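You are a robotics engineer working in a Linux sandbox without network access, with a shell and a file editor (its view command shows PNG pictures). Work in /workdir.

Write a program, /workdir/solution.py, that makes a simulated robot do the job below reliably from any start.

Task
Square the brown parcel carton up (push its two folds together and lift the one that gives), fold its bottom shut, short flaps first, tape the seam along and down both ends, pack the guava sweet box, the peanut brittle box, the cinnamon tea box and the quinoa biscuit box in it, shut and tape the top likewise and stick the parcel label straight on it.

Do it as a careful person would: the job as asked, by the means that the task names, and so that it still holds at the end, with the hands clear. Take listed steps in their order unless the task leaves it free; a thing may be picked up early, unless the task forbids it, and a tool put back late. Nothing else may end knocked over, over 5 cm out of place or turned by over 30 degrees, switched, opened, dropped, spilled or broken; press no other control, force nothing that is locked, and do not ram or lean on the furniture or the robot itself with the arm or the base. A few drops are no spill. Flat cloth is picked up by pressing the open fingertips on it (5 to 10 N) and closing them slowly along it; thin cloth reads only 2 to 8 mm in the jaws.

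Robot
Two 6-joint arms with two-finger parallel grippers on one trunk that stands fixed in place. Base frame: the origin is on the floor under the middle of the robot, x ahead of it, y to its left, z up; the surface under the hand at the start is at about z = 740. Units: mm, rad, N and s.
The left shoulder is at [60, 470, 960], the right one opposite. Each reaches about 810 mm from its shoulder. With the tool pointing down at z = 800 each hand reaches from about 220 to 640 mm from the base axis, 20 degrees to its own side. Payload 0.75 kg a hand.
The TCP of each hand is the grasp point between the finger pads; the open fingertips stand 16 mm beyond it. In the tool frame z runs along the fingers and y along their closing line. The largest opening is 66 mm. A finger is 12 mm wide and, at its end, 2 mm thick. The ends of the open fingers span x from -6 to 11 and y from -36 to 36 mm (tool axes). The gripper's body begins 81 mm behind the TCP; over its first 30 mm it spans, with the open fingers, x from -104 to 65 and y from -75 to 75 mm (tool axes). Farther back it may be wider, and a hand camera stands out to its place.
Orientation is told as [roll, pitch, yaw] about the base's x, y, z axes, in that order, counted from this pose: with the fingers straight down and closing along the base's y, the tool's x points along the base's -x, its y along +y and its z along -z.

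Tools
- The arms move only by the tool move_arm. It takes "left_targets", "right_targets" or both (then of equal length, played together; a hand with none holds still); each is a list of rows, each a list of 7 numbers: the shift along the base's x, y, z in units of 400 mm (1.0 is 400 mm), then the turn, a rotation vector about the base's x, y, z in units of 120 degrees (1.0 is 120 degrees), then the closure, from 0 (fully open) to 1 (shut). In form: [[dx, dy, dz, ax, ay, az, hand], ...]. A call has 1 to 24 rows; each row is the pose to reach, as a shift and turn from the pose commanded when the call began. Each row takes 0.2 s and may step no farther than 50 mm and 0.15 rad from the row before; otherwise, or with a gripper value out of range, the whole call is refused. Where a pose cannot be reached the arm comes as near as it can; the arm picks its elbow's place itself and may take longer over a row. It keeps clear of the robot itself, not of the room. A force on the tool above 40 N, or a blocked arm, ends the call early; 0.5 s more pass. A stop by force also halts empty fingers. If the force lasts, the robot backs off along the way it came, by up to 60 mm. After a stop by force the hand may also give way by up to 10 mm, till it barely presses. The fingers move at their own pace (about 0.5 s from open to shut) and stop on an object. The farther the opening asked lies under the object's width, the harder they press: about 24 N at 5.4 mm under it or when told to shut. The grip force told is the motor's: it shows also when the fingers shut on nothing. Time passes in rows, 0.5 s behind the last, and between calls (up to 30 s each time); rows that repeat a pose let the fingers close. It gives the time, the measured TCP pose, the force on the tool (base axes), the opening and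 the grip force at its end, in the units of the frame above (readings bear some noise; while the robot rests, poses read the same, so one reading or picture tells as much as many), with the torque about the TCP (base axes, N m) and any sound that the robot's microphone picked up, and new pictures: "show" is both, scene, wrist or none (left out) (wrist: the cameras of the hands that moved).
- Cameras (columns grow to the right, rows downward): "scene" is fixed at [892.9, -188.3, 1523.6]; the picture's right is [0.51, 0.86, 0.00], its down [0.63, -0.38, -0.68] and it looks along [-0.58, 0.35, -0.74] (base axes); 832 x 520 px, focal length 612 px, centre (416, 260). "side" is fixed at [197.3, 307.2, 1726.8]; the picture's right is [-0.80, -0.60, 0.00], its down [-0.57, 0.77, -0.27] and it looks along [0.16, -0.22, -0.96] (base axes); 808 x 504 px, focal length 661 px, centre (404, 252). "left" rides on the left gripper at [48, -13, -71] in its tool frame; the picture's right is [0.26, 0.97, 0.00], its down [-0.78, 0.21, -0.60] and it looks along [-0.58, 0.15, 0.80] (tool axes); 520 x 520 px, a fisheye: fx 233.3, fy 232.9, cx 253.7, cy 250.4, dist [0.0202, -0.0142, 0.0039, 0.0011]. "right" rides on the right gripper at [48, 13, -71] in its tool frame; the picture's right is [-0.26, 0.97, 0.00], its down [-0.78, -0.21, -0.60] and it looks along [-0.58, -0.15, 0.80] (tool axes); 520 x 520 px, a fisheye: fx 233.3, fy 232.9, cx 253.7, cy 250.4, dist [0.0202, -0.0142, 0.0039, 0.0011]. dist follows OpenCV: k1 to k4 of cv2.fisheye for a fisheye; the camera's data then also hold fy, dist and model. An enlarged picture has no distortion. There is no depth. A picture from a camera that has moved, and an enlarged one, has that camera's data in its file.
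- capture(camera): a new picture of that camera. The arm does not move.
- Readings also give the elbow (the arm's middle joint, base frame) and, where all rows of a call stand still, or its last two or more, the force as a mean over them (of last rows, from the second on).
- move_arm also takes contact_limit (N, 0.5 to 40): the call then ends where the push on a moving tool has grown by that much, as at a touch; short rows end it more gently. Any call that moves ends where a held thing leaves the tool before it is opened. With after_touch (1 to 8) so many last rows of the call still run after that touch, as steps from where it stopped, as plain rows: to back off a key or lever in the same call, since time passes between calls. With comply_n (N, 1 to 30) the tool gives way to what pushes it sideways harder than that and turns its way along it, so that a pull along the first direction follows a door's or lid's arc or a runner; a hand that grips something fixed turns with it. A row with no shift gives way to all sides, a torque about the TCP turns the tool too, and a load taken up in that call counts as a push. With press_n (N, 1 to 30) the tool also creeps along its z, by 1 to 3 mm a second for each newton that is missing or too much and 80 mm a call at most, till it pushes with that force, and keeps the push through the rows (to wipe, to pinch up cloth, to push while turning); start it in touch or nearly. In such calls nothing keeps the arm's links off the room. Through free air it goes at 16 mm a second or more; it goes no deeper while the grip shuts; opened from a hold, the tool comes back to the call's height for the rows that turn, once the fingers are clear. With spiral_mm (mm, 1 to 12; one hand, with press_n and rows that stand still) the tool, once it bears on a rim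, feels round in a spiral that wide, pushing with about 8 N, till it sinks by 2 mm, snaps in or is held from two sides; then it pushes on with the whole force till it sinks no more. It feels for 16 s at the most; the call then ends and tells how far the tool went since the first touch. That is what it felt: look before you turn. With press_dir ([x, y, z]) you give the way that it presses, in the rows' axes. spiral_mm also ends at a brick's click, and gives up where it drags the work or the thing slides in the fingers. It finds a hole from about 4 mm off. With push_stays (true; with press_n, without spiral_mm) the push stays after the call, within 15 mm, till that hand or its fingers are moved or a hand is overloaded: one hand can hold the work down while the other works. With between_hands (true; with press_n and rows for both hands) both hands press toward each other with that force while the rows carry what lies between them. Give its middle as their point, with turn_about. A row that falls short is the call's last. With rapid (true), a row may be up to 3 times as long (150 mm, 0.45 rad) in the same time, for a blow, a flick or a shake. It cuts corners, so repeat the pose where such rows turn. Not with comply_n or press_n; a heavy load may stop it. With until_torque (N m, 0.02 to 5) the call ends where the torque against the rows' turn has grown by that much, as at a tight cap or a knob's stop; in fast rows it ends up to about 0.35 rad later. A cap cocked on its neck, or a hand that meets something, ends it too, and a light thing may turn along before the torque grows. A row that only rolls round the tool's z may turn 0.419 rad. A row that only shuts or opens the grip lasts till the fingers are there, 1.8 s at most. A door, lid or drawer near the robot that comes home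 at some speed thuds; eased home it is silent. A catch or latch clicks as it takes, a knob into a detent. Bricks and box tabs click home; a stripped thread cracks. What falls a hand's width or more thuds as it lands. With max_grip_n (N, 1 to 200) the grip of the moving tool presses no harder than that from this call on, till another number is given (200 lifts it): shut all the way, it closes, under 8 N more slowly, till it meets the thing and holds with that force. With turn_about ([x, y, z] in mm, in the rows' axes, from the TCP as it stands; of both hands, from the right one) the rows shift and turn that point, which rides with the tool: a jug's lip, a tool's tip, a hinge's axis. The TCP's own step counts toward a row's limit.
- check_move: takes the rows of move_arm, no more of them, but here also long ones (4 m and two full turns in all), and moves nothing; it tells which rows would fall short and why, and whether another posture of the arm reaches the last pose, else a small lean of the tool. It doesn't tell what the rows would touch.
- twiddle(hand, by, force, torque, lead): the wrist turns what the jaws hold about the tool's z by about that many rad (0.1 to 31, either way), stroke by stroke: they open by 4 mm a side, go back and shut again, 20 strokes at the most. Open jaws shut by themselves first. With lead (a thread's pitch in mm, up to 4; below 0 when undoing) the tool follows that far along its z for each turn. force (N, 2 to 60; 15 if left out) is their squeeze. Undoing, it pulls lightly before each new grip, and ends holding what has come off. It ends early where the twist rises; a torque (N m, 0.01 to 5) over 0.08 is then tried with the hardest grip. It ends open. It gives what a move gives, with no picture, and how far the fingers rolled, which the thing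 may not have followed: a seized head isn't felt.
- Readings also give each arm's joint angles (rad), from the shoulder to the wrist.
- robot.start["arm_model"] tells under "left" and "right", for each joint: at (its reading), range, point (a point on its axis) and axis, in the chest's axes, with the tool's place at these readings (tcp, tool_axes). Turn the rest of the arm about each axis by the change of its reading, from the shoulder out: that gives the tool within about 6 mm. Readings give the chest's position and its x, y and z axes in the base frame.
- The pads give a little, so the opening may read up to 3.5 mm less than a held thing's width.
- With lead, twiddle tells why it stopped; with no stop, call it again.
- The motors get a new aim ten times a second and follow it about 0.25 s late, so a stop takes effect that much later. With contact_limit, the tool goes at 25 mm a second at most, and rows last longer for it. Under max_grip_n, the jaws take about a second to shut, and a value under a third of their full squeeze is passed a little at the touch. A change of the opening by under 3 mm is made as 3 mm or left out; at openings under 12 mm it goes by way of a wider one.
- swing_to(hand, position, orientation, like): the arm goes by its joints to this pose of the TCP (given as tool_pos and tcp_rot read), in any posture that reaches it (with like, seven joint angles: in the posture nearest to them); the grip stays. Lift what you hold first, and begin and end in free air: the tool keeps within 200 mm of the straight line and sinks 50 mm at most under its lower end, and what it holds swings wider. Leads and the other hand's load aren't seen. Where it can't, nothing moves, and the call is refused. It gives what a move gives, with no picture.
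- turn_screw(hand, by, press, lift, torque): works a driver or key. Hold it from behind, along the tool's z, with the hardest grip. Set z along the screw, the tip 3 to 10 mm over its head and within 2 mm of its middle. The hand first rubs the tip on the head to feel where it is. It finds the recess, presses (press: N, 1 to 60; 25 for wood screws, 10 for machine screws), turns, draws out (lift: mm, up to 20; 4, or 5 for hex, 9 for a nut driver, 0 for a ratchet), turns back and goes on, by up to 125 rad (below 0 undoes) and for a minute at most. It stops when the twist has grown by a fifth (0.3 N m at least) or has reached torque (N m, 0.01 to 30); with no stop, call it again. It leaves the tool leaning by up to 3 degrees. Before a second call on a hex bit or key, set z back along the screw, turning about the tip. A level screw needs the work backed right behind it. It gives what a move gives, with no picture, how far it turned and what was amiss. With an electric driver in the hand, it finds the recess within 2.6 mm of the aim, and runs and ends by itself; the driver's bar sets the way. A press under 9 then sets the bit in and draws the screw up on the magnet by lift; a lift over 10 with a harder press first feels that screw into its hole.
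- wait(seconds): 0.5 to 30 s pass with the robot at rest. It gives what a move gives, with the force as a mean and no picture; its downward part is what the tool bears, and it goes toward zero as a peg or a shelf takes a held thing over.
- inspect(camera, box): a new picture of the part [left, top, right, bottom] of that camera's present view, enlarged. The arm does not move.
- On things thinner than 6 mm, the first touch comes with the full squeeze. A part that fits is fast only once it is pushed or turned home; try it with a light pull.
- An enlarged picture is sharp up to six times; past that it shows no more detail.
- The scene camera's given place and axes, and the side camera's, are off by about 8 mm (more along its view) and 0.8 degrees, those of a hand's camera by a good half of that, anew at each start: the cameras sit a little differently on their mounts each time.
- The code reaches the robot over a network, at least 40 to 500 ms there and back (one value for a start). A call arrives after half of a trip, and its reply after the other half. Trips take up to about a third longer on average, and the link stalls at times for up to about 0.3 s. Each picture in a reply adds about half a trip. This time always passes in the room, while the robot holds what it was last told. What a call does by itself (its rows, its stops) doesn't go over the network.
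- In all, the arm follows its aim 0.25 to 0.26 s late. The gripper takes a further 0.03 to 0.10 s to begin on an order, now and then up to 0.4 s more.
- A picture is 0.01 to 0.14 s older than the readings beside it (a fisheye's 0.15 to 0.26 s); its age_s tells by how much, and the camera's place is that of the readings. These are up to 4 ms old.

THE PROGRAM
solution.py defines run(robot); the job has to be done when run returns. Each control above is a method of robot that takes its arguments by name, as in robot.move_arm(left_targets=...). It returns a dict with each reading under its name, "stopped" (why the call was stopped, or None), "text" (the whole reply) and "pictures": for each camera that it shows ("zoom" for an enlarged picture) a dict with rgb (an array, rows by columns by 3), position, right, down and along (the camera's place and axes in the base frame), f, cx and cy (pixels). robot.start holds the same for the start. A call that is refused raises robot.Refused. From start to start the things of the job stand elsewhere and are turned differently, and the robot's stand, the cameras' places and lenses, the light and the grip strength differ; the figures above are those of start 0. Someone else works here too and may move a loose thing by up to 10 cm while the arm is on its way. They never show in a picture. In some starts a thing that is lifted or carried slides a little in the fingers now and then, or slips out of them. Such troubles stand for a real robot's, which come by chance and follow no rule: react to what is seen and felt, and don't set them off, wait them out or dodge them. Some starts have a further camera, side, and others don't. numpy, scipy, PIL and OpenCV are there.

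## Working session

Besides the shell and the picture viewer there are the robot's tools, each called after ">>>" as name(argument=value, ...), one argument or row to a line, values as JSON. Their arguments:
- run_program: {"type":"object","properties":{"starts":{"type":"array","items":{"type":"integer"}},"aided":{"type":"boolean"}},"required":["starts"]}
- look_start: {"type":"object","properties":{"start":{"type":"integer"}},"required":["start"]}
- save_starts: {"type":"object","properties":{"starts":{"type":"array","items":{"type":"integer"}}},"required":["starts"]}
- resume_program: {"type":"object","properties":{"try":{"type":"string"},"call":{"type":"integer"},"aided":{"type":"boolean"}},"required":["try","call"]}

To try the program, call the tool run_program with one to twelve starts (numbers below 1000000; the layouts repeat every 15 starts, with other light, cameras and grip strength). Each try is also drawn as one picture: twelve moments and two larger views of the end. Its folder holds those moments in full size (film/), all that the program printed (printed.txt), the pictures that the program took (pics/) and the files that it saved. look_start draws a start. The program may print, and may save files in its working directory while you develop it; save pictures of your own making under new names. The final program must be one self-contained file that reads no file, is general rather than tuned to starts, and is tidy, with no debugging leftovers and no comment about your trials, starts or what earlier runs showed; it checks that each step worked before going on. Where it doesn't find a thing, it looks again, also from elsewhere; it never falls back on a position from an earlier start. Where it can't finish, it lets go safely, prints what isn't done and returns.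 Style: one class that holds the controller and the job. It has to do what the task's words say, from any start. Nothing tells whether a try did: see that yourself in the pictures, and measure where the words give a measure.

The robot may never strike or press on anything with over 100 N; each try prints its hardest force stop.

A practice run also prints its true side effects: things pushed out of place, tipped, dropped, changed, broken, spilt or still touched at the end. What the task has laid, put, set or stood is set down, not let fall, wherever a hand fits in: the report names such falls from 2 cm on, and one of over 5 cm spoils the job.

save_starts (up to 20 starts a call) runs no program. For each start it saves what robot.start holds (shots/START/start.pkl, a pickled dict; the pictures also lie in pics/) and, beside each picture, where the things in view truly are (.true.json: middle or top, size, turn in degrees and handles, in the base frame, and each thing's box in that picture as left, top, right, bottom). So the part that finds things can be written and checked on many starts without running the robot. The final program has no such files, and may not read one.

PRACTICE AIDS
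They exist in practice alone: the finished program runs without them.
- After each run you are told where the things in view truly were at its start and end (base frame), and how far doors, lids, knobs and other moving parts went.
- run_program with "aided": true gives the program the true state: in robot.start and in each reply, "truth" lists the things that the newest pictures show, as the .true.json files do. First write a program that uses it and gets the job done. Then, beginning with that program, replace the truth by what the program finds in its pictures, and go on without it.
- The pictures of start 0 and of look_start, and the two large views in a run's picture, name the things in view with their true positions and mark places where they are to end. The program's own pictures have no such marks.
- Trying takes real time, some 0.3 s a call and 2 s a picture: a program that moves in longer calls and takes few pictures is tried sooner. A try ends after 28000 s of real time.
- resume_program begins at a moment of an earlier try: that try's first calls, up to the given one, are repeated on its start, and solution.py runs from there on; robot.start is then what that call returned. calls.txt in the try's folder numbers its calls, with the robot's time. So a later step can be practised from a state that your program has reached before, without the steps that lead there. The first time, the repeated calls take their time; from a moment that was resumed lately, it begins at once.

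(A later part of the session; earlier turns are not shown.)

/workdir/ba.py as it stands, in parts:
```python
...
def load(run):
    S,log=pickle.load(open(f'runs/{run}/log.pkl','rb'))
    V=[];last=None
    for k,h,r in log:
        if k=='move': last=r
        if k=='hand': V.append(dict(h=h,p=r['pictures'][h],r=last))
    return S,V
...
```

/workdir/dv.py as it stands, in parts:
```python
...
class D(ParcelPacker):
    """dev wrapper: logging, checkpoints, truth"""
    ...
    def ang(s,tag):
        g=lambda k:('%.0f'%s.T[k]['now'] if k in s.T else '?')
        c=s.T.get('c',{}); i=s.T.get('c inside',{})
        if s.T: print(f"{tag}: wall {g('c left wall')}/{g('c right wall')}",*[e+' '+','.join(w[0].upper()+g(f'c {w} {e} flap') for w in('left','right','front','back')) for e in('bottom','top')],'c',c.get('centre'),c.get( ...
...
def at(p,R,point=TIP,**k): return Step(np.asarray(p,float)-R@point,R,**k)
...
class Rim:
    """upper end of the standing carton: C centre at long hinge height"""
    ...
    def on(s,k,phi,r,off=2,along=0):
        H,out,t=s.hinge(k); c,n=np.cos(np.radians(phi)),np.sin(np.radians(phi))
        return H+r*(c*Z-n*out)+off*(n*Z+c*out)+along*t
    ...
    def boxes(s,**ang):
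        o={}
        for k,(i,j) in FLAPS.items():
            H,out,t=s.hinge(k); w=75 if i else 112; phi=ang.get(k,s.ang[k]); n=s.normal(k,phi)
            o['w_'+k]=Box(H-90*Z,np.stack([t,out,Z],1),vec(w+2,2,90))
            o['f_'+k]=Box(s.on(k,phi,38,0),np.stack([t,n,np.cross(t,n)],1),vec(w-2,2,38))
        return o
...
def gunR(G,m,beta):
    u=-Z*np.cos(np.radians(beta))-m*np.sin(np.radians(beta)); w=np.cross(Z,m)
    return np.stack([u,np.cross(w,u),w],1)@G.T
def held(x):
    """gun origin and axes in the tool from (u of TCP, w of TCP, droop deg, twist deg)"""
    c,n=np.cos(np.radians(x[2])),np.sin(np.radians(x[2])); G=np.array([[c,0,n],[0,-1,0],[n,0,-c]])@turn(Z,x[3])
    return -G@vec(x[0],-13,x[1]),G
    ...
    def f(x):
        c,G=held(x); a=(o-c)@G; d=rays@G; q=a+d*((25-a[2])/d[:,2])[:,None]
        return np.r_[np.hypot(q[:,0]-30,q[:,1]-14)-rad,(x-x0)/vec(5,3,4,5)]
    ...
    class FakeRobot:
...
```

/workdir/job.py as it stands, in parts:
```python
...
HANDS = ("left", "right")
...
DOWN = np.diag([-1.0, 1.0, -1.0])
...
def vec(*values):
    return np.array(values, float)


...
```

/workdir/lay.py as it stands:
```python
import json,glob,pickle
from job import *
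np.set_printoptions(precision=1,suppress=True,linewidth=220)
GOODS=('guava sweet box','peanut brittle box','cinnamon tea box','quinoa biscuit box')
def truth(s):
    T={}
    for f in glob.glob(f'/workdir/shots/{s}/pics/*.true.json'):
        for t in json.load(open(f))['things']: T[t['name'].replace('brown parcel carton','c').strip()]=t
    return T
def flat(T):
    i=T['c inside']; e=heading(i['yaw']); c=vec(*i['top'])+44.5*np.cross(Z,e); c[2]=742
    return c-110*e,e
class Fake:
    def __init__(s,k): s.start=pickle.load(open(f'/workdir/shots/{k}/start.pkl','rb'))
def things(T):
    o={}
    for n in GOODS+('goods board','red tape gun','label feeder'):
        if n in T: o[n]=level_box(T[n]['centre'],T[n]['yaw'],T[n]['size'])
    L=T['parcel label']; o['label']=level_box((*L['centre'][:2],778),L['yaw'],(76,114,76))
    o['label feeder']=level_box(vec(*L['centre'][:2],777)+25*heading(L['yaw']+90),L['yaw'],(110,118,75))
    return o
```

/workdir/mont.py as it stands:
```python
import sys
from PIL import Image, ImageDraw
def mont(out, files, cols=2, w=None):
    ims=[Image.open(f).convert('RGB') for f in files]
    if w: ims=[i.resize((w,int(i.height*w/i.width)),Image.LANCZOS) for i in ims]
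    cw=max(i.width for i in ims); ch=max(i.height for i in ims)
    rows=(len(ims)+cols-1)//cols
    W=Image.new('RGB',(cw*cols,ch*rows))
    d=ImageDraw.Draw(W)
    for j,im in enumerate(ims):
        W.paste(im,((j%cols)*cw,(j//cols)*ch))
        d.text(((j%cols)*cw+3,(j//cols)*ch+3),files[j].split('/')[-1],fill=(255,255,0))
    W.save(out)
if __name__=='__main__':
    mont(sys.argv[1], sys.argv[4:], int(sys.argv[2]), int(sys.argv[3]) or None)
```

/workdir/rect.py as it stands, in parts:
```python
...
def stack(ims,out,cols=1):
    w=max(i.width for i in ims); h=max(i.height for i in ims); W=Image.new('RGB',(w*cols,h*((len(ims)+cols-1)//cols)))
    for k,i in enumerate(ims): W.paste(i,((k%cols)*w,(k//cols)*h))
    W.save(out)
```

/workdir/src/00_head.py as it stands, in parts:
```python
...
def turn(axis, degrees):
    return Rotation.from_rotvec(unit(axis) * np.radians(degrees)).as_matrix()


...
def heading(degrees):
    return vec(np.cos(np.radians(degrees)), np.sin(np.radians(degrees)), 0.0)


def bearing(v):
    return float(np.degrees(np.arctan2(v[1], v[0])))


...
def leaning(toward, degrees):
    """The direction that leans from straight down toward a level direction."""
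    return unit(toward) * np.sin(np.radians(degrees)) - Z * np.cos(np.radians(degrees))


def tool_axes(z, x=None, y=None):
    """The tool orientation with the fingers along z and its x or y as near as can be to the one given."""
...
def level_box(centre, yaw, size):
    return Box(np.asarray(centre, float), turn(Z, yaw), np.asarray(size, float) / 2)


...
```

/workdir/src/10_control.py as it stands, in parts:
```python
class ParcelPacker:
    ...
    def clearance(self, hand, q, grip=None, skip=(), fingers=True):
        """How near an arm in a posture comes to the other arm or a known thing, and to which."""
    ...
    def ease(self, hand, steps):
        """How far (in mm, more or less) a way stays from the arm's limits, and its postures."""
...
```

View /workdir/v/m.png

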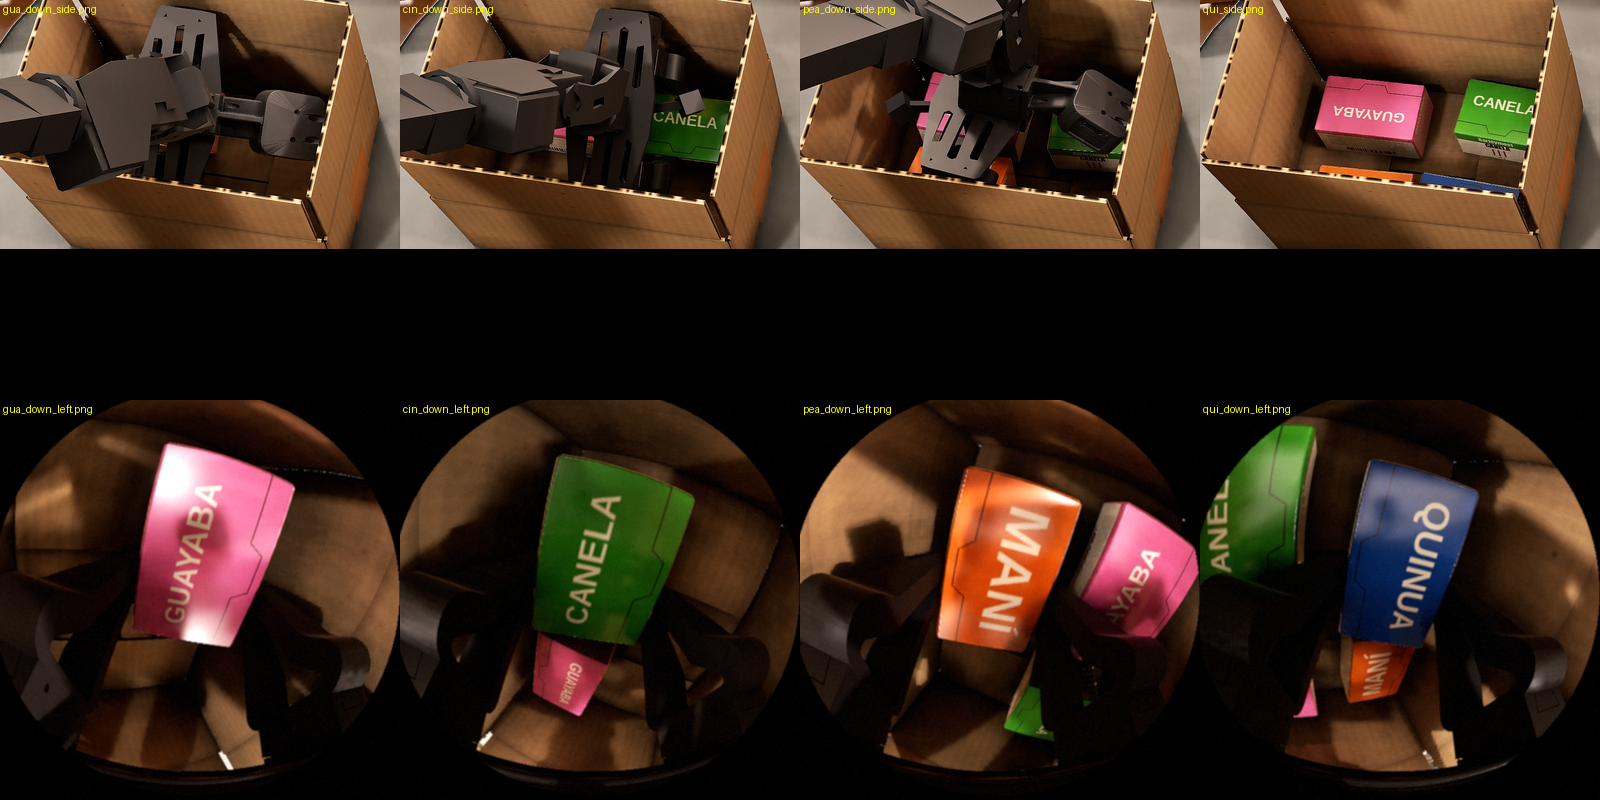

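```bash
cd /workdir
for r in 013 014 018 021 022 023 027 028 029; do echo "== $r"; grep -h 'frame\|choose\|: wall' runs/${r}_start11/printed.txt | cut -c1-150 | sed 's/ top L.*c \[/ c [/' | head -34; done
```

```text
== 013
a0: wall 2/2 bottom L0,R-0,F0,B0 c [372.0, 294.0, 742.0] -88.0 0 in [328.0, 292.0, 818.0] -88.0
a1: wall 2/2 bottom L0,R-0,F0,B0 c [372.0, 296.0, 742.0] -88.0 0 in [328.0, 294.0, 818.0] -88.0
b0: wall 2/2 bottom L0,R-0,F0,B0 c [372.0, 295.0, 742.0] -88.0 0 in [328.0, 294.0, 819.0] -88.0
b1: wall 2/2 bottom L0,R-0,F0,B0 c [373.0, 296.0, 745.0] -88.0 2 in [328.0, 296.0, 822.0] -88.0
b2: wall 2/2 bottom L0,R-0,F0,B0 c [373.0, 296.0, 746.0] -87.0 2 in [329.0, 297.0, 822.0] -87.0
b3: wall 6/6 bottom L0,R-0,F0,B0 c [374.0, 296.0, 743.0] -87.0 0 in [329.0, 294.0, 819.0] -87.0
b4: wall 8/8 bottom L0,R-0,F0,B0 c [374.0, 296.0, 742.0] -87.0 0 in [329.0, 293.0, 818.0] -87.0
b5: wall 9/9 bottom L0,R-0,F0,B0 c [375.0, 296.0, 742.0] -87.0 0 in [330.0, 293.0, 818.0] -87.0
== 014
c25: wall 9/9 bottom L0,R-0,F0,B0 c [376.0, 298.0, 752.0] -86.0 5 in [331.0, 302.0, 829.0] -86.0
c45: wall 40/40 bottom L0,R-0,F0,B0 c [377.0, 299.0, 745.0] -86.0 2 in [332.0, 297.0, 821.0] -86.0
c65: wall 62/62 bottom L0,R-0,F0,B0 c [377.0, 298.0, 742.0] -86.0 0 in [333.0, 294.0, 819.0] -86.0
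c90: wall 89/89 bottom L0,R-0,F0,B0 c [377.0, 297.0, 743.0] -86.0 0 in [333.0, 293.0, 819.0] -86.0
c97: wall 95/95 bottom L0,R-0,F0,B0 c [378.0, 297.0, 743.0] -86.0 0 in [333.0, 293.0, 819.0] -86.0
rel30: wall 84/84 bottom L0,R-0,F0,B0 c [377.0, 297.0, 742.0] -86.0 0 in [333.0, 294.0, 819.0] -86.0
rel60: wall 40/40 bottom L0,R-0,F0,B0 c [377.0, 297.0, 742.0] -86.0 0 in [333.0, 294.0, 818.0] -86.0
wait: wall 40/40 bottom L0,R-0,F0,B0 c [377.0, 297.0, 742.0] -86.0 0 in [333.0, 294.0, 818.0] -86.0
== 018
o100: wall 101/101 bottom L0,R-0,F0,B0 c [378.0, 293.0, 762.0] -86.0 11 in [334.0, 275.0, 838.0] -86.0
o120: wall 123/123 bottom L0,R-0,F0,B0 c [377.0, 279.0, 798.0] -85.0 31 in [336.0, 236.0, 864.0] -85.0
o140: wall 135/135 bottom L0,R-0,F0,B0 c [385.0, 268.0, 826.0] -85.0 51 in [345.0, 205.0, 875.0] -85.0
back: wall 92/92 bottom L0,R-0,F0,B0 c [379.0, 296.0, 742.0] -86.0 0 in [335.0, 293.0, 818.0] -86.0
rel: wall 84/84 bottom L0,R-0,F0,B0 c [379.0, 296.0, 742.0] -86.0 0 in [335.0, 293.0, 818.0] -86.0
== 021
   frame [379.8 288.8 818.6] a 94.1 h [99.7  7.2  0. ] wall 84.2 n 9 res 1.3
pinch: wall 84/84 bottom L0,R-0,F0,B2 c [379.0, 296.0, 742.0] -86.0 0 in [335.0, 293.0, 818.0] -86.0
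lift: wall 84/84 bottom L0,R-0,F0,B1 c [374.0, 296.0, 763.0] -86.0 2 in [335.0, 293.0, 818.0] -86.0
hang: wall 84/84 bottom L0,R-0,F0,B-2 c [347.0, 289.0, 883.0] -89.0 88 in [422.0, 289.0, 931.0] -89.0
   frame [423.6 282.2 885.9] a 91.1 h [  3.7   1.5 -99.9] wall 83.9 n 10 res 1.7
set: wall 84/84 bottom L0,R-0,F0,B0 c [347.0, 290.0, 867.0] -89.0 90 in [424.0, 291.0, 911.0] -89.0
   frame [422.5 283.  866.2] a 90.9 h [   0.    -0.1 -100. ] wall 83.6 n 10 res 1.1
free: wall 84/84 bottom L0,R-0,F0,B0 c [346.0, 290.0, 866.0] -89.0 90 in [423.0, 291.0, 911.0] -89.0
f1_90: wall 84/84 bottom L2,R-0,F0,B0 c [344.0, 219.0, 866.0] -88.0 90 in [421.0, 222.0, 911.0] -88.0
f1_135: wall 84/84 bottom L4,R-0,F0,B0 c [351.0, 228.0, 874.0] -88.0 90 in [428.0, 234.0, 917.0] -88.0
   frame [421.1 212.1 866.2] a 92.3 h [   0.1    0.1 -100. ] wall 83.6 n 9 res 1.3
f1_free: wall 84/84 bottom L0,R-0,F0,B0 c [344.0, 217.0, 866.0] -88.0 90 in [421.0, 220.0, 911.0] -88.0
== 022
   frame [422.5 283.  866.2] a 90.9 h [   0.    -0.1 -100. ] wall 83.6 n 10 res 1.1
   choose left [  8.9  12.2  20.  270.    0. ]
   choose right [  7.4  15.4  40.   90.  300. ]
a0: wall 84/84 bottom L1,R-0,F0,B0 c [350.0, 208.0, 866.0] -88.0 90 in [427.0, 210.0, 911.0] -88.0
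a10: wall 84/84 bottom L8,R8,F0,B0 c [351.0, 206.0, 867.0] -88.0 90 in [428.0, 208.0, 911.0] -88.0
a20: wall 84/84 bottom L15,R14,F0,B0 c [353.0, 206.0, 866.0] -88.0 90 in [430.0, 209.0, 911.0] -88.0
a35: wall 84/84 bottom L29,R25,F-1,B-0 c [353.0, 206.0, 866.0] -88.0 90 in [430.0, 209.0, 911.0] -88.0
a50: wall 84/84 bottom L46,R38,F-3,B-2 c [353.0, 206.0, 866.0] -88.0 90 in [430.0, 209.0, 911.0] -88.0
a70: wall 85/85 bottom L66,R55,F-6,B-3 c [353.0, 205.0, 866.0] -88.0 90 in [429.0, 208.0, 911.0] -88.0
a90: wall 87/87 bottom L90,R100,F-2,B-2 c [347.0, 204.0, 866.0] -89.0 90 in [424.0, 205.0, 911.0] -89.0
rel: wall 87/87 bottom L47,R53,F-2,B-2 c [350.0, 203.0, 866.0] -89.0 90 in [426.0, 205.0, 911.0] -89.0
   frame [426.5 201.  866.3] a 91.4 h [   0.    0. -100.] wall 86.9 n 10 res 1.6
== 023
   frame [426.6 201.  866.2] a 91.4 h [   0.     0.1 -100. ] wall 86.9 n 10 res 1.5
   choose left [ 8.9  9.3  0.   0.  60. ]
left135: wall 86/87 bottom L135,R53,F-2,B-2 c [350.0, 213.0, 866.0] -89.0 90 in [426.0, 215.0, 911.0] -89.0
leftfree: wall 87/87 bottom L74,R53,F-2,B-2 c [351.0, 218.0, 866.0] -90.0 90 in [428.0, 219.0, 911.0] -90.0
   frame [428.1 215.  866.2] a 90.2 h [   0.     0.1 -100. ] wall 87.4 n 10 res 1.4
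   choose left [  8.6   8.6   0.    0.  300. ]
right135: wall 87/88 bottom L74,R135,F-1,B-2 c [352.0, 205.0, 866.0] -88.0 90 in [429.0, 208.0, 911.0] -88.0
rightfree: wall 88/88 bottom L74,R74,F-1,B-1 c [352.0, 199.0, 866.0] -87.0 90 in [428.0, 202.0, 911.0] -87.0
   frame [428.7 200.  866.2] a 92.7 h [  -0.    -0.1 -100. ] wall 87.9 n 10 res 1.8
   choose left [  8.1  12.5  30.  240.   60. ]
   choose right [ 8.  11.6 40.  60.  60. ]
a0: wall 88/88 bottom L74,R74,F3,B3 c [357.0, 197.0, 866.0] -86.0 90 in [433.0, 202.0, 911.0] -86.0
a10: wall 89/89 bottom L74,R74,F7,B7 c [354.0, 196.0, 866.0] -85.0 90 in [430.0, 203.0, 911.0] -85.0
a20: wall 90/90 bottom L74,R74,F10,B10 c [351.0, 196.0, 866.0] -85.0 90 in [428.0, 203.0, 911.0] -85.0
a35: wall 90/90 bottom L74,R74,F10,B10 c [348.0, 196.0, 866.0] -82.0 90 in [424.0, 207.0, 911.0] -82.0
a50: wall 90/90 bottom L74,R74,F10,B10 c [344.0, 197.0, 866.0] -80.0 90 in [420.0, 210.0, 911.0] -80.0
a70: wall 90/90 bottom L75,R75,F11,B11 c [345.0, 201.0, 866.0] -79.0 90 in [420.0, 216.0, 911.0] -79.0
a90: wall 90/90 bottom L74,R75,F8,B10 c [347.0, 205.0, 866.0] -78.0 90 in [422.0, 222.0, 911.0] -78.0
rel: wall 89/89 bottom L74,R74,F6,B6 c [350.0, 178.0, 922.0] -74.0 92 in [426.0, 200.0, 964.0] -74.0
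   frame [424.4 197.4 919.4] a 106.0 h [ -3.5  -2.6 -99.9] wall 88.9 n 10 res 1.5
== 027
   frame [428.7 200.  866.2] a 92.7 h [  -0.    -0.1 -100. ] wall 87.9 n 10 res 1.8
   choose right [ 7.8 13.8 40.  60.  90. ]
wedge: wall 88/88 bottom L91,R87,F-1,B-1 c [354.0, 199.0, 867.0] -87.0 90 in [431.0, 203.0, 911.0] -87.0
n30: wall 88/88 bottom L94,R91,F30,B-1 c [354.0, 199.0, 866.0] -86.0 90 in [430.0, 205.0, 911.0] -86.0
n60: wall 88/88 bottom L95,R91,F61,B-1 c [354.0, 199.0, 866.0] -86.0 90 in [431.0, 205.0, 911.0] -86.0
n90: wall 88/88 bottom L95,R92,F90,B-1 c [354.0, 199.0, 866.0] -86.0 90 in [431.0, 205.0, 911.0] -86.0
out: wall 88/88 bottom L90,R90,F90,B-1 c [354.0, 199.0, 866.0] -86.0 90 in [430.0, 204.0, 911.0] -86.0
   frame [430.5 202.5 866.4] a 94.0 h [   0.    0. -100.] wall 88.4 n 10 res 1.8
   choose left [  8.8  12.7  20.  240.  300. ]
f20: wall 88/88 bottom L90,R90,F90,B-6 c [355.0, 199.0, 866.0] -86.0 90 in [431.0, 204.0, 911.0] -86.0
f45: wall 89/89 bottom L90,R90,F90,B-6 c [355.0, 199.0, 866.0] -86.0 90 in [432.0, 204.0, 911.0] -86.0
f90: wall 89/89 bottom L90,R90,F90,B-10 c [355.0, 199.0, 866.0] -86.0 90 in [431.0, 204.0, 911.0] -86.0
rel: wall 90/90 bottom L88,R87,F52,B-6 c [355.0, 197.0, 866.0] -87.0 90 in [432.0, 201.0, 911.0] -87.0
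   frame [432.  200.5 866.2] a 93.1 h [   0.1   -0.1 -100. ] wall 89.5 n 10 res 1.3
== 028
   frame [430.5 202.5 866.4] a 94.0 h [   0.    0. -100.] wall 88.4 n 10 res 1.8
   choose left [  7.6  10.7  40.  240.  270. ]
f20: wall 88/88 bottom L90,R90,F90,B20 c [353.0, 199.0, 866.0] -86.0 90 in [429.0, 204.0, 911.0] -86.0
f45: wall 88/88 bottom L90,R90,F90,B44 c [352.0, 199.0, 866.0] -86.0 90 in [429.0, 204.0, 911.0] -86.0
f90: wall 88/88 bottom L90,R90,F90,B90 c [354.0, 199.0, 866.0] -86.0 90 in [431.0, 204.0, 911.0] -86.0
rel: wall 90/90 bottom L87,R87,F52,B48 c [358.0, 201.0, 866.0] -88.0 90 in [435.0, 204.0, 911.0] -88.0
   frame [434.5 203.5 866.2] a 92.3 h [  -0.    -0.1 -100. ] wall 89.7 n 10 res 1.8
gun: wall 90/90 bottom L87,R87,F52,B48 c [358.0, 201.0, 866.0] -88.0 90 in [435.0, 204.0, 911.0] -88.0
lift: wall 90/90 bottom L87,R87,F52,B48 c [358.0, 201.0, 866.0] -88.0 90 in [435.0, 204.0, 911.0] -88.0
== 029
   frame [434.6 203.6 866.3] a 92.2 h [   0.   -0. -100.] wall 89.7 n 9 res 1.7
hold: wall 90/90 bottom L90,R90,F90,B90 c [358.0, 200.0, 866.0] -88.0 90 in [435.0, 204.0, 911.0] -88.0
above: wall 90/90 bottom L90,R90,F90,B90 c [358.0, 200.0, 866.0] -88.0 90 in [435.0, 204.0, 911.0] -88.0
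down: wall 90/90 bottom L90,R90,F90,B90 c [358.0, 200.0, 866.0] -88.0 90 in [435.0, 204.0, 911.0] -88.0
mid: wall 90/90 bottom L90,R90,F90,B90 c [357.0, 200.0, 866.0] -88.0 90 in [434.0, 204.0, 911.0] -88.0
edge: wall 90/90 bottom L90,R90,F90,B90 c [357.0, 200.0, 866.0] -88.0 90 in [434.0, 204.0, 911.0] -88.0
wall: wall 90/90 bottom L90,R90,F90,B90 c [356.0, 200.0, 866.0] -88.0 90 in [433.0, 203.0, 911.0] -88.0
```

```bash
cd /workdir; cat > t6.py <<'EOF'
from lay import *
for s in range(15):
    T=truth(s); A,e=flat(T); f=lambda n:'(%d,%d)%d'%(*T[n]['centre'][:2],T[n]['yaw']) if n in T else '?'
    B=T['goods board']; b=level_box(B['centre'],B['yaw'],B['size']); cs=np.array([b.centre+b.axes@(b.half*vec(i,j,0)) for i in(1,-1) for j in(1,-1)])
    print(s,'mid',(A+185*e)[:2].round(),round(bearing(e)),'gun',f('red tape gun'),'board',f('goods board'),'ymax %d'%cs[:,1].max(),'label',f('parcel label'),*[f(n) for n in GOODS], [k for k in T if not k.startswith('c') and k not in GOODS+('goods board','parcel label','red tape gun','label feeder')])
EOF
python3 t6.py; for r in 011_start0 011_start8 011_start11; do ls runs/$r/*.pkl; done; cat getcal.py
```

```text
0 mid [453. 221.] -56 gun (452,592)-2 board (389,-116)-92 ymax -3 label (548,-21)-96 (348,-59)-92 (344,-171)-92 (434,-62)-92 (430,-174)-92 []
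runs/011_start0/moves.pkl
runs/011_start0/views.pkl
runs/011_start8/moves.pkl
runs/011_start8/views.pkl
runs/011_start11/moves.pkl
runs/011_start11/views.pkl
import glob,pickle,os,sys
from job import *
from PIL import Image
np.set_printoptions(precision=2,suppress=True,linewidth=220)
cal={}
for f in sorted(glob.glob('runs/*/views.pkl')):
    key,zero,mount,views,T=pickle.load(open(f,'rb')); cal[key]=(zero,mount)
    if len(sys.argv)>1 and sys.argv[1] in f:
        print(f,*[f"{np.degrees(zero[h])} {mount[h][:3]} {np.degrees(mount[h][3:])}" for h in HANDS],sep='\n   ')
pickle.dump(cal,open('cal.pkl','wb'))Traceback (most recent call last):
  File "/workdir/t6.py", line 4, in <module>
    B=T['goods board']; b=level_box(B['centre'],B['yaw'],B['size']); cs=np.array([b.centre+b.axes@(b.half*vec(i,j,0)) for i in(1,-1) for j in(1,-1)])
      ~^^^^^^^^^^^^^^^
KeyError: 'goods board'
```

```bash
cd /workdir; cat > t6.py <<'EOF'
from lay import *
for s in range(15):
    T=truth(s); A,e=flat(T); f=lambda n:'(%d,%d)%d'%(*T[n]['centre'][:2],T[n]['yaw']) if n in T else '?'
    print(s,'mid',(A+185*e)[:2].round(),round(bearing(e)),'gun',f('red tape gun'),'board',f('goods board'),'label',f('parcel label'),*[f(n) for n in GOODS], [k for k in T if not k.startswith('c') and k not in GOODS+('goods board','parcel label','red tape gun','label feeder')], 'side' if len(glob.glob(f'shots/{s}/pics/*side.png')) else '')
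EOF
python3 t6.py; python3 mont.py v/m.png 4 500 shots/{1,2,3,4,5,6,7,8,9,10,12,13}/pics/000_scene.png
```

```text
0 mid [453. 221.] -56 gun (452,592)-2 board (389,-116)-92 label (548,-21)-96 (348,-59)-92 (344,-171)-92 (434,-62)-92 (430,-174)-92 [] side
1 mid [449. 281.] -91 gun ? board ? label (562,5)-102 (366,4)-104 (340,-105)-104 (450,-17)-104 (424,-126)-104 [] side
2 mid [381. 232.] -94 gun ? board (395,-103)-91 label (536,-27)-91 (353,-47)-91 (352,-159)-91 (439,-47)-91 (438,-159)-91 [] side
3 mid [479. 174.] -102 gun ? board (446,-201)-88 label (618,-75)-117 (401,-147)-88 (405,-259)-88 (487,-143)-88 (491,-255)-88 [] side
4 mid [462. 253.] -109 gun (501,618)3 board (409,-72)-84 label (576,3)-82 (361,-20)-84 (372,-132)-84 (446,-12)-84 (457,-123)-84 [] side
5 mid [452. 312.] -73 gun ? board (371,-65)81 label (544,32)-77 (405,-127)81 (423,-16)81 (320,-113)81 (338,-3)81 [] side
6 mid [406. 254.] -59 gun (465,584)3 board ? label (529,-78)-90 (309,-248)11 (419,-227)11 (293,-163)11 (403,-142)11 [] side
7 mid [421. 206.] -52 gun ? board (346,-196)72 label (526,-71)-81 (370,-262)72 (404,-155)72 (288,-236)72 (322,-129)72 [] side
8 mid [485. 204.] -120 gun ? board (449,-149)-111 label (646,-82)-88 (429,-81)-111 (389,-186)-111 (509,-112)-111 (469,-217)-111 [] side
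9 mid [471. 184.] -86 gun ? board (412,-140)86 label (584,-68)-90 (451,-200)86 (459,-88)86 (365,-193)86 (373,-81)86 [] side
10 mid [535. 229.] -96 gun ? board ? label (624,-91)-74 (415,-50)-85 (425,-162)-85 (501,-43)-85 (510,-154)-85 [] side
11 mid [375. 219.] -88 gun ? board (373,-109)-89 label (533,-31)-110 (328,-54)-89 (331,-166)-89 (414,-52)-89 (417,-164)-89 [] side
12 mid [519. 242.] -97 gun ? board (450,-116)104 label (650,-76)-75 (505,-161)104 (478,-52)104 (421,-181)104 (395,-72)104 [] side
13 mid [452. 161.] -115 gun ? board (406,-253)88 label (593,-101)-84 (447,-311)88 (451,-199)88 (361,-308)88 (365,-196)88 [] side
14 mid [430. 189.] -88 gun ? board (381,-144)95 label (597,-66)-67 (429,-196)95 (419,-84)95 (343,-203)95 (333,-92)95 [] side
```

View /workdir/v/m.png

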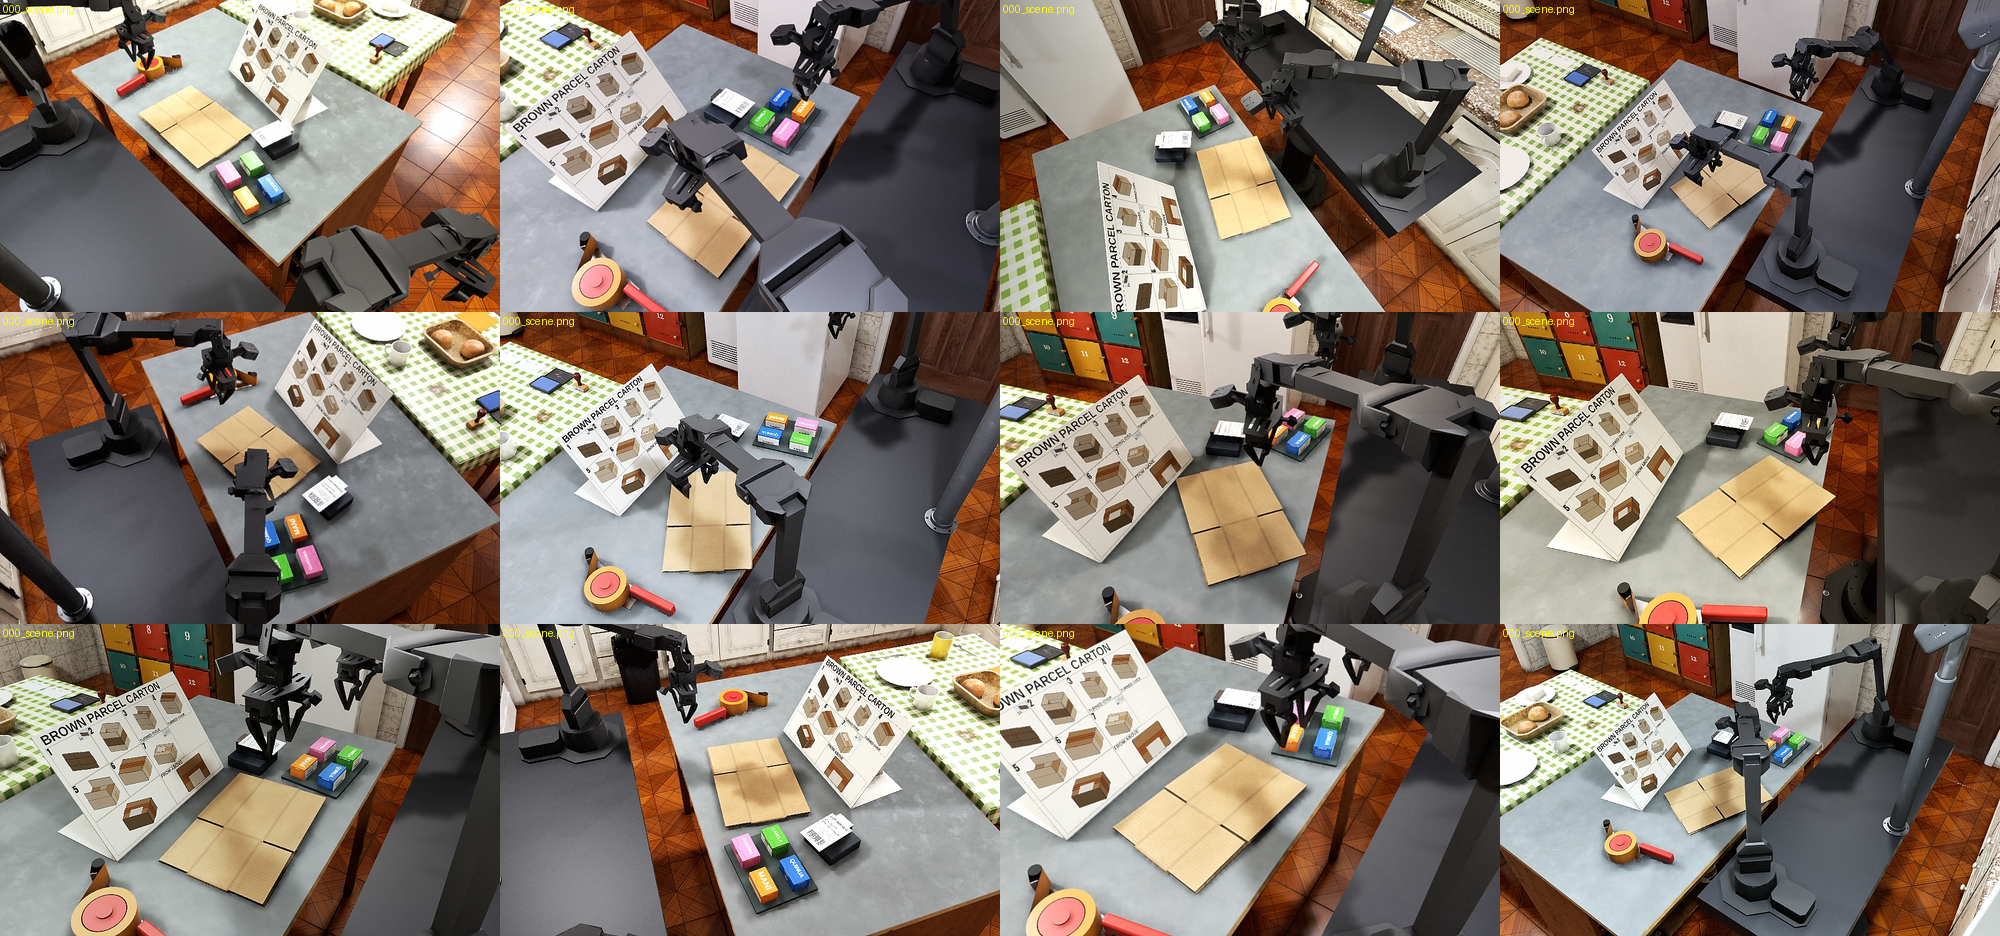

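```bash
cd /workdir; cat > t7.py <<'EOF'
from job import *
import pickle
from PIL import Image
ims=[]
for s in (0,8,11):
    key,zero,mount,views,T=pickle.load(open(f'runs/011_start{s}/views.pkl','rb'))
    ims.append(np.hstack([views[i]['rgb'] for i in (0,2,3,5)]))
Image.fromarray(np.vstack(ims)).resize((1664,1248)).save('v/m.png')
EOF
python3 t7.py
```

```text
(no output)
```

View /workdir/v/m.png

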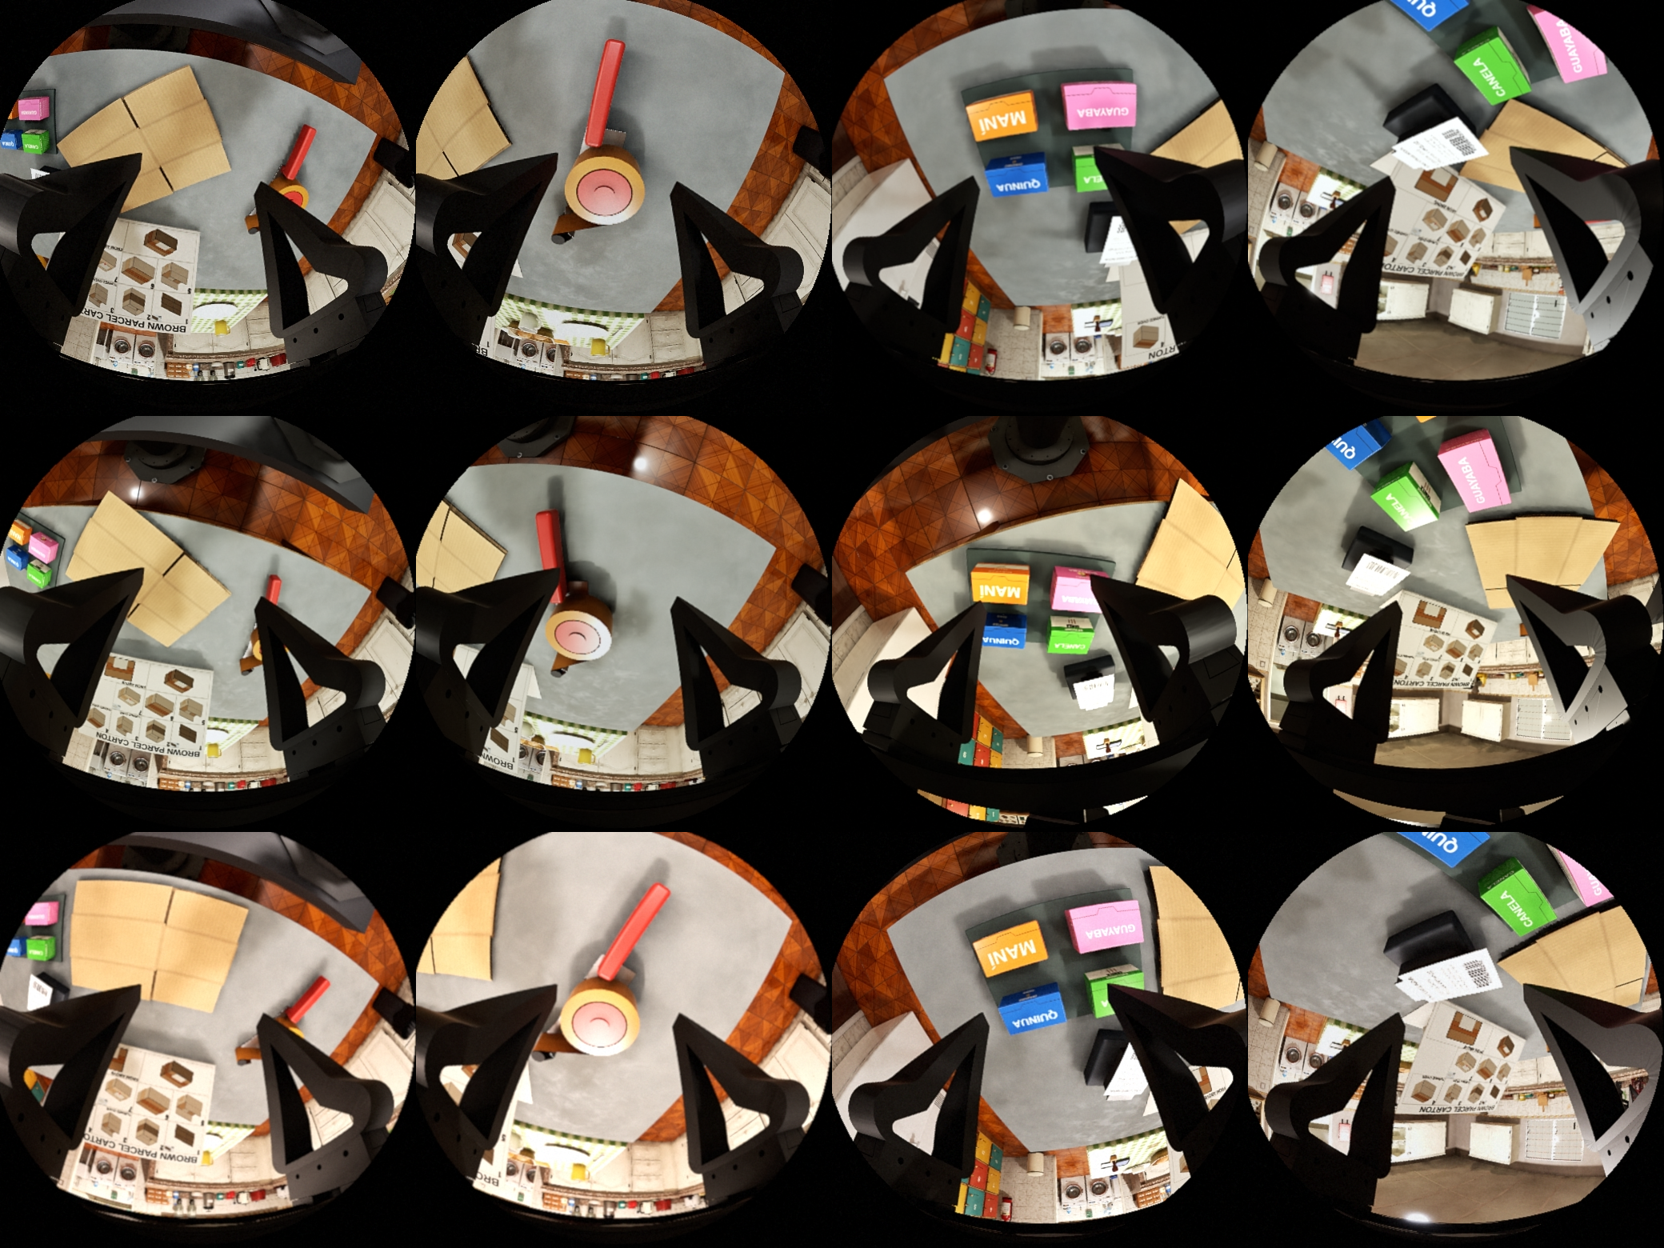

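```bash
cd /workdir; cat > t8.py <<'EOF'
import os,pickle,itertools
os.environ['DRY']='1'
from dv import *
import dv
d=D(dv.FakeRobot(pickle.load(open('shots/11/start.pkl','rb'))))
base=dict(d.things); base['feeder']=level_box((560,20,778),0,(140,120,78)); base['goods']=level_box((380,-60,765),0,(170,220,50))
def rim(H,dx=0,dy=0,dyaw=0):
    a=heading(78+dyaw); return Rim(vec(415+dx,258+dy,740+H-50.5),np.stack([a,np.cross(Z,a),Z],1))
def tool(r,lean,way,roll): return turn(Z,bearing(r.b))@turn(np.cross(heading(way),Z),lean)@turn(Z,roll)@DOWN
arc=((0,62),(20,60),(45,56),(75,52),(90,50))
def test(hand,flap,al,o,other=None,ang={},off=3):
    sc=99;ez=99;who=''
    for H in (103,177):
        r=rim(H); r.ang.update(ang); R=tool(r,*o); st=[at(r.on(flap,p,x,off,al),R) for p,x in arc]
        e,way=d.ease(hand,st)
        if way is None: return -99,-99,''
        ez=min(ez,e)
        if other:
            oh='left' if hand=='right' else 'right'; s,g=other(r); d.aim[oh]=d.ease(oh,[s])[1][0]; d.grip[oh]=g
        for q,(p,x) in zip(way[::3],arc):
            d.things={**base,**r.boxes(**({'left':p,'right':p} if flap in HANDS else {flap:p}))}
            c=d.clearance(hand,q,1,skip=() if other else HANDS,fingers=False)
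            if c[0]<sc: sc,who=c
        if sc<-3: break
    return sc,ez,who
def search(name,f,leans,ways,rolls=range(0,360,30)):
    o=[]
    for k in itertools.product(leans,ways,rolls):
        sc,e,who=f(k); o.append((round(min(sc,12)+min(e,25)/2,1),round(sc),round(e),who,k))
    print(name); [print('  ',x) for x in sorted(o)[::-1][:7]]
if __name__=='__main__':
    search('short right',lambda k:test('right','right',0,k),(35,45,55),(75,90,105))
    search('short left',lambda k:test('left','left',0,k),(20,30,45),(-90,))
    wedge=lambda r:(at(r.C+46*r.b-6*Z,tool_axes(leaning(r.b,6),x=-r.b)),0)
    search('near',lambda k:test('right','near',62,k,wedge,dict(left=92,right=92)),(45,52,60),(50,60,70))
EOF
time python3 t8.py
```

```text
short right
   (np.float64(21.0), 11, 19, 'f_right', (55, 90, 270))
   (np.float64(19.6), 15, 15, 'f_right', (55, 90, 90))
   (np.float64(16.7), 9, 16, 'f_right', (55, 90, 120))
   (np.float64(16.3), 7, 18, 'f_near', (55, 75, 90))
   (np.float64(16.2), 9, 15, 'f_right', (55, 90, 60))
   (np.float64(16.2), 9, 15, 'f_right', (55, 75, 270))
   (np.float64(15.2), 6, 18, 'f_right', (55, 75, 30))
short left
   (24.5, 21, 39, 'f_near', (30, -90, 330))
   (24.5, 21, 37, 'f_far', (30, -90, 210))
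   (24.5, 20, 40, 'f_near', (20, -90, 30))
   (24.5, 20, 40, 'f_far', (20, -90, 150))
   (24.5, 19, 39, 'f_near', (30, -90, 30))
   (24.5, 19, 39, 'f_far', (30, -90, 150))
   (24.5, 18, 39, 'f_near', (30, -90, 240))
near
   (np.float64(17.3), 5, 26, 'f_near', (60, 60, 90))
   (np.float64(15.4), 8, 15, 'f_near', (52, 70, 120))
   (np.float64(15.3), 6, 19, 'f_near', (52, 70, 300))
   (np.float64(14.3), 2, 28, 'f_near', (60, 60, 270))
   (np.float64(12.9), 5, 15, 'f_near', (52, 70, 90))
   (np.float64(12.7), 5, 16, 'f_near', (52, 70, 150))
   (np.float64(12.4), 0, 28, 'f_near', (60, 60, 0))
real	0m3.510s
user	0m3.251s
sys	0m0.153s
```

```bash
cd /workdir; cat > t9.py <<'EOF'
from t8 import *
near=lambda r:(at(r.on('near',90,50,3,62),tool(r,60,60,90)),1)
search('far',lambda k:test('left','far',-15,k,near,dict(left=92,right=92,near=90)),(20,30,40),(-150,-125,-100))
c,G=held((-60,-2.8,54,0)); roller=c+G@ROLLER; d.load['left']=np.c_[c+GUN[:,:3]@G.T,GUN[:,3]]
def g(r,a,z,b,sk=0): return at(r.C+2*Z+a*r.a+z*Z,turn(r.a,-sk)@gunR(G,r.a,b),roller)
P1=[(120,70,25),(10,35,10),(10,12,10),(104,12,10),(125,25,45),(140,0,85),(120,-50,85),(150,-50,85)]
P2=[(60,40,10),(-100,30,0),(-135,20,-12),(-140,-15,-24,4),(-134,-48,-24,4),(-106,-48,-24,4),(-106,-2,-24,4),(-130,0,-24,4),(-104,20,5),(-104,12,10),(40,12,10)]
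def hold(k,a,b,path,grip):
    sc=99;ez=99;who=''
    for H in (103,177):
        r=rim(H); R=tool(r,*k); P=r.C+2*Z+a*r.a+b*r.b; e,way=d.ease('right',[at(P+45*Z-15*r.a,R),at(P,R)])
        if way is None: return -99,-99,''
        ez=min(ez,e); d.aim['right']=way[-1]; d.grip['right']=grip
        d.things={**base,'carton':level_box(r.C-50*Z,bearing(r.b),(158,228,104))}
        if H==103: d.things['goods']=level_box((380,-60,745),0,(170,220,10))
        c=d.clearance('right',way[-1],grip,skip=HANDS,fingers=False)
        if path:
            e,wl=d.ease('left',[g(r,*p) for p in path]); d.things={}
            c=min(c,*(d.clearance('left',q,.67) for q in wl[::2]))
        if c[0]<sc: sc,who=c
    return sc,ez,who
for H in (103,177):
    r=rim(H); d.things=dict(base)
    for P in (P1,P2):
        e,w=d.ease('left',[g(r,*p) for p in P]); print(H,round(e),min(d.clearance('left',q,.67,skip=HANDS) for q in w),np.abs(w).max(0)*57.3)
search('across',lambda k:hold(k,-88,0,P1,.3),(50,56,62),(90,80),(90,270))
search('side',lambda k:hold(k,-75,-58,P2,.7),(56,62,68),(45,55,65))
search('pin',lambda k:hold(k,-40,-5,None,1),(60,66,72),(70,80,90),(90,270,240,300))
EOF
time python3 t9.py
```

```text
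far
   (24.5, 20, 37, 'f_far', (20, -125, 300))
   (24.5, 19, 40, 'f_far', (20, -125, 120))
   (24.5, 19, 38, 'f_far', (20, -125, 270))
   (24.5, 19, 29, 'f_far', (30, -125, 300))
   (24.5, 18, 40, 'f_far', (20, -100, 300))
   (24.5, 18, 40, 'f_far', (20, -125, 90))
   (24.5, 17, 40, 'f_far', (20, -100, 270))
103 39 (np.float64(37.644890154188374), 'table') [ 41.1  53.  115.4  75.6  97.7  59.9]
103 39 (np.float64(20.346835928385644), 'goods') [ 72.3  34.4 113.4  47.9  83.3  65.5]
177 39 (np.float64(111.6448901541886), 'table') [ 41.1  42.5 102.6  76.4  99.9  52.2]
177 33 (np.float64(85.9317261545005), 'goods') [72.3 33.9 99.9 46.1 93.2 56.2]
across
   (24.5, 19, 27, 'carton', (50, 90, 90))
   (24.5, 17, 32, 'carton', (50, 90, 270))
   (24.5, 16, 38, 'carton', (56, 90, 90))
   (24.5, 14, 38, 'carton', (56, 90, 270))
   (24.5, 14, 32, 'carton', (62, 90, 90))
   (24.5, 13, 34, 'carton', (50, 80, 90))
   (np.float64(24.5), 12, 32, 'carton', (62, 90, 270))
side
   (np.float64(23.0), 11, 32, 'right', (62, 55, 90))
   (np.float64(22.1), 10, 31, 'carton', (68, 55, 90))
   (np.float64(21.3), 11, 20, 'carton', (62, 45, 270))
   (np.float64(21.0), 15, 18, 'carton', (62, 45, 60))
   (np.float64(21.0), 9, 33, 'right', (62, 55, 270))
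   (np.float64(21.0), 9, 31, 'carton', (68, 55, 60))
   (np.float64(20.8), 13, 18, 'carton', (56, 45, 270))
pin
   (np.float64(15.2), 8, 14, 'carton', (60, 80, 90))
   (np.float64(13.5), 10, 7, 'carton', (60, 90, 90))
   (np.float64(12.7), 6, 13, 'carton', (60, 70, 90))
   (np.float64(12.4), 5, 15, 'carton', (60, 80, 270))
   (np.float64(12.1), 5, 15, 'carton', (60, 70, 240))
   (np.float64(11.0), 6, 10, 'carton', (66, 90, 90))
   (np.float64(10.9), 7, 8, 'carton', (60, 90, 270))
real	0m4.980s
user	0m4.986s
sys	0m0.087s
```

```bash
cd /workdir; sed -i 's/^def tool(r,lean,way,roll):.*/def tool(r,lean,way,roll): return turn(Z,bearing(r.b)+way)@turn(Y,-lean)@turn(Z,roll+180)@DOWN/' t8.py; python3 - <<'EOF'
s=open('/workdir/t9.py').read()
s=s[:s.index("search('across'")].replace("search('far'","0 and search('far'")
s+="""
search('side',lambda k:hold(k,-75,-58,P2,1),(56,60,64),(42,48,54),(0,20,40,60,160,180,200,220,340))
search('side',lambda k:hold(k,-65,-55,P2,1),(56,60,64),(42,48,54),(0,20,40,60,160,180,200,220,340))
search('pin',lambda k:hold(k,-48,-12,None,1),(58,62,66),(70,80),(0,180,20,200,160,340))
"""
open('/workdir/t9.py','w').write(s)
EOF
python3 t9.py
```

```text
103 39 (np.float64(37.644890154188374), 'table') [ 41.1  53.  115.4  75.6  97.7  59.9]
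103 39 (np.float64(20.346835928385644), 'goods') [ 72.3  34.4 113.4  47.9  83.3  65.5]
177 39 (np.float64(111.6448901541886), 'table') [ 41.1  42.5 102.6  76.4  99.9  52.2]
177 33 (np.float64(85.9317261545005), 'goods') [72.3 33.9 99.9 46.1 93.2 56.2]
side
   (np.float64(23.6), 12, 23, 'carton', (56, 48, 20))
   (np.float64(23.4), 13, 23, 'carton', (60, 48, 200))
   (np.float64(22.7), 11, 23, 'carton', (64, 48, 200))
   (np.float64(22.6), 11, 24, 'carton', (60, 48, 20))
   (np.float64(22.5), 10, 30, 'carton', (56, 54, 220))
   (np.float64(21.9), 13, 20, 'carton', (56, 48, 180))
   (np.float64(21.9), 10, 23, 'carton', (60, 48, 180))
side
   (np.float64(19.6), 7, 25, 'right', (64, 54, 180))
   (np.float64(19.6), 7, 25, 'carton', (64, 54, 200))
   (np.float64(19.5), 7, 24, 'right', (60, 54, 200))
   (np.float64(19.3), 7, 25, 'carton', (60, 54, 20))
   (np.float64(19.2), 7, 25, 'carton', (60, 54, 0))
   (np.float64(19.1), 8, 21, 'right', (56, 54, 160))
   (np.float64(18.4), 8, 20, 'carton', (56, 54, 220))
pin
   (np.float64(22.1), 12, 21, 'carton', (58, 80, 180))
   (np.float64(21.7), 12, 20, 'carton', (58, 70, 180))
   (np.float64(18.9), 8, 21, 'carton', (58, 70, 0))
   (np.float64(18.7), 8, 21, 'carton', (58, 80, 0))
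   (np.float64(18.0), 7, 21, 'carton', (58, 80, 200))
   (np.float64(17.9), 7, 21, 'carton', (58, 80, 160))
   (np.float64(17.5), 7, 20, 'carton', (58, 70, 200))
```

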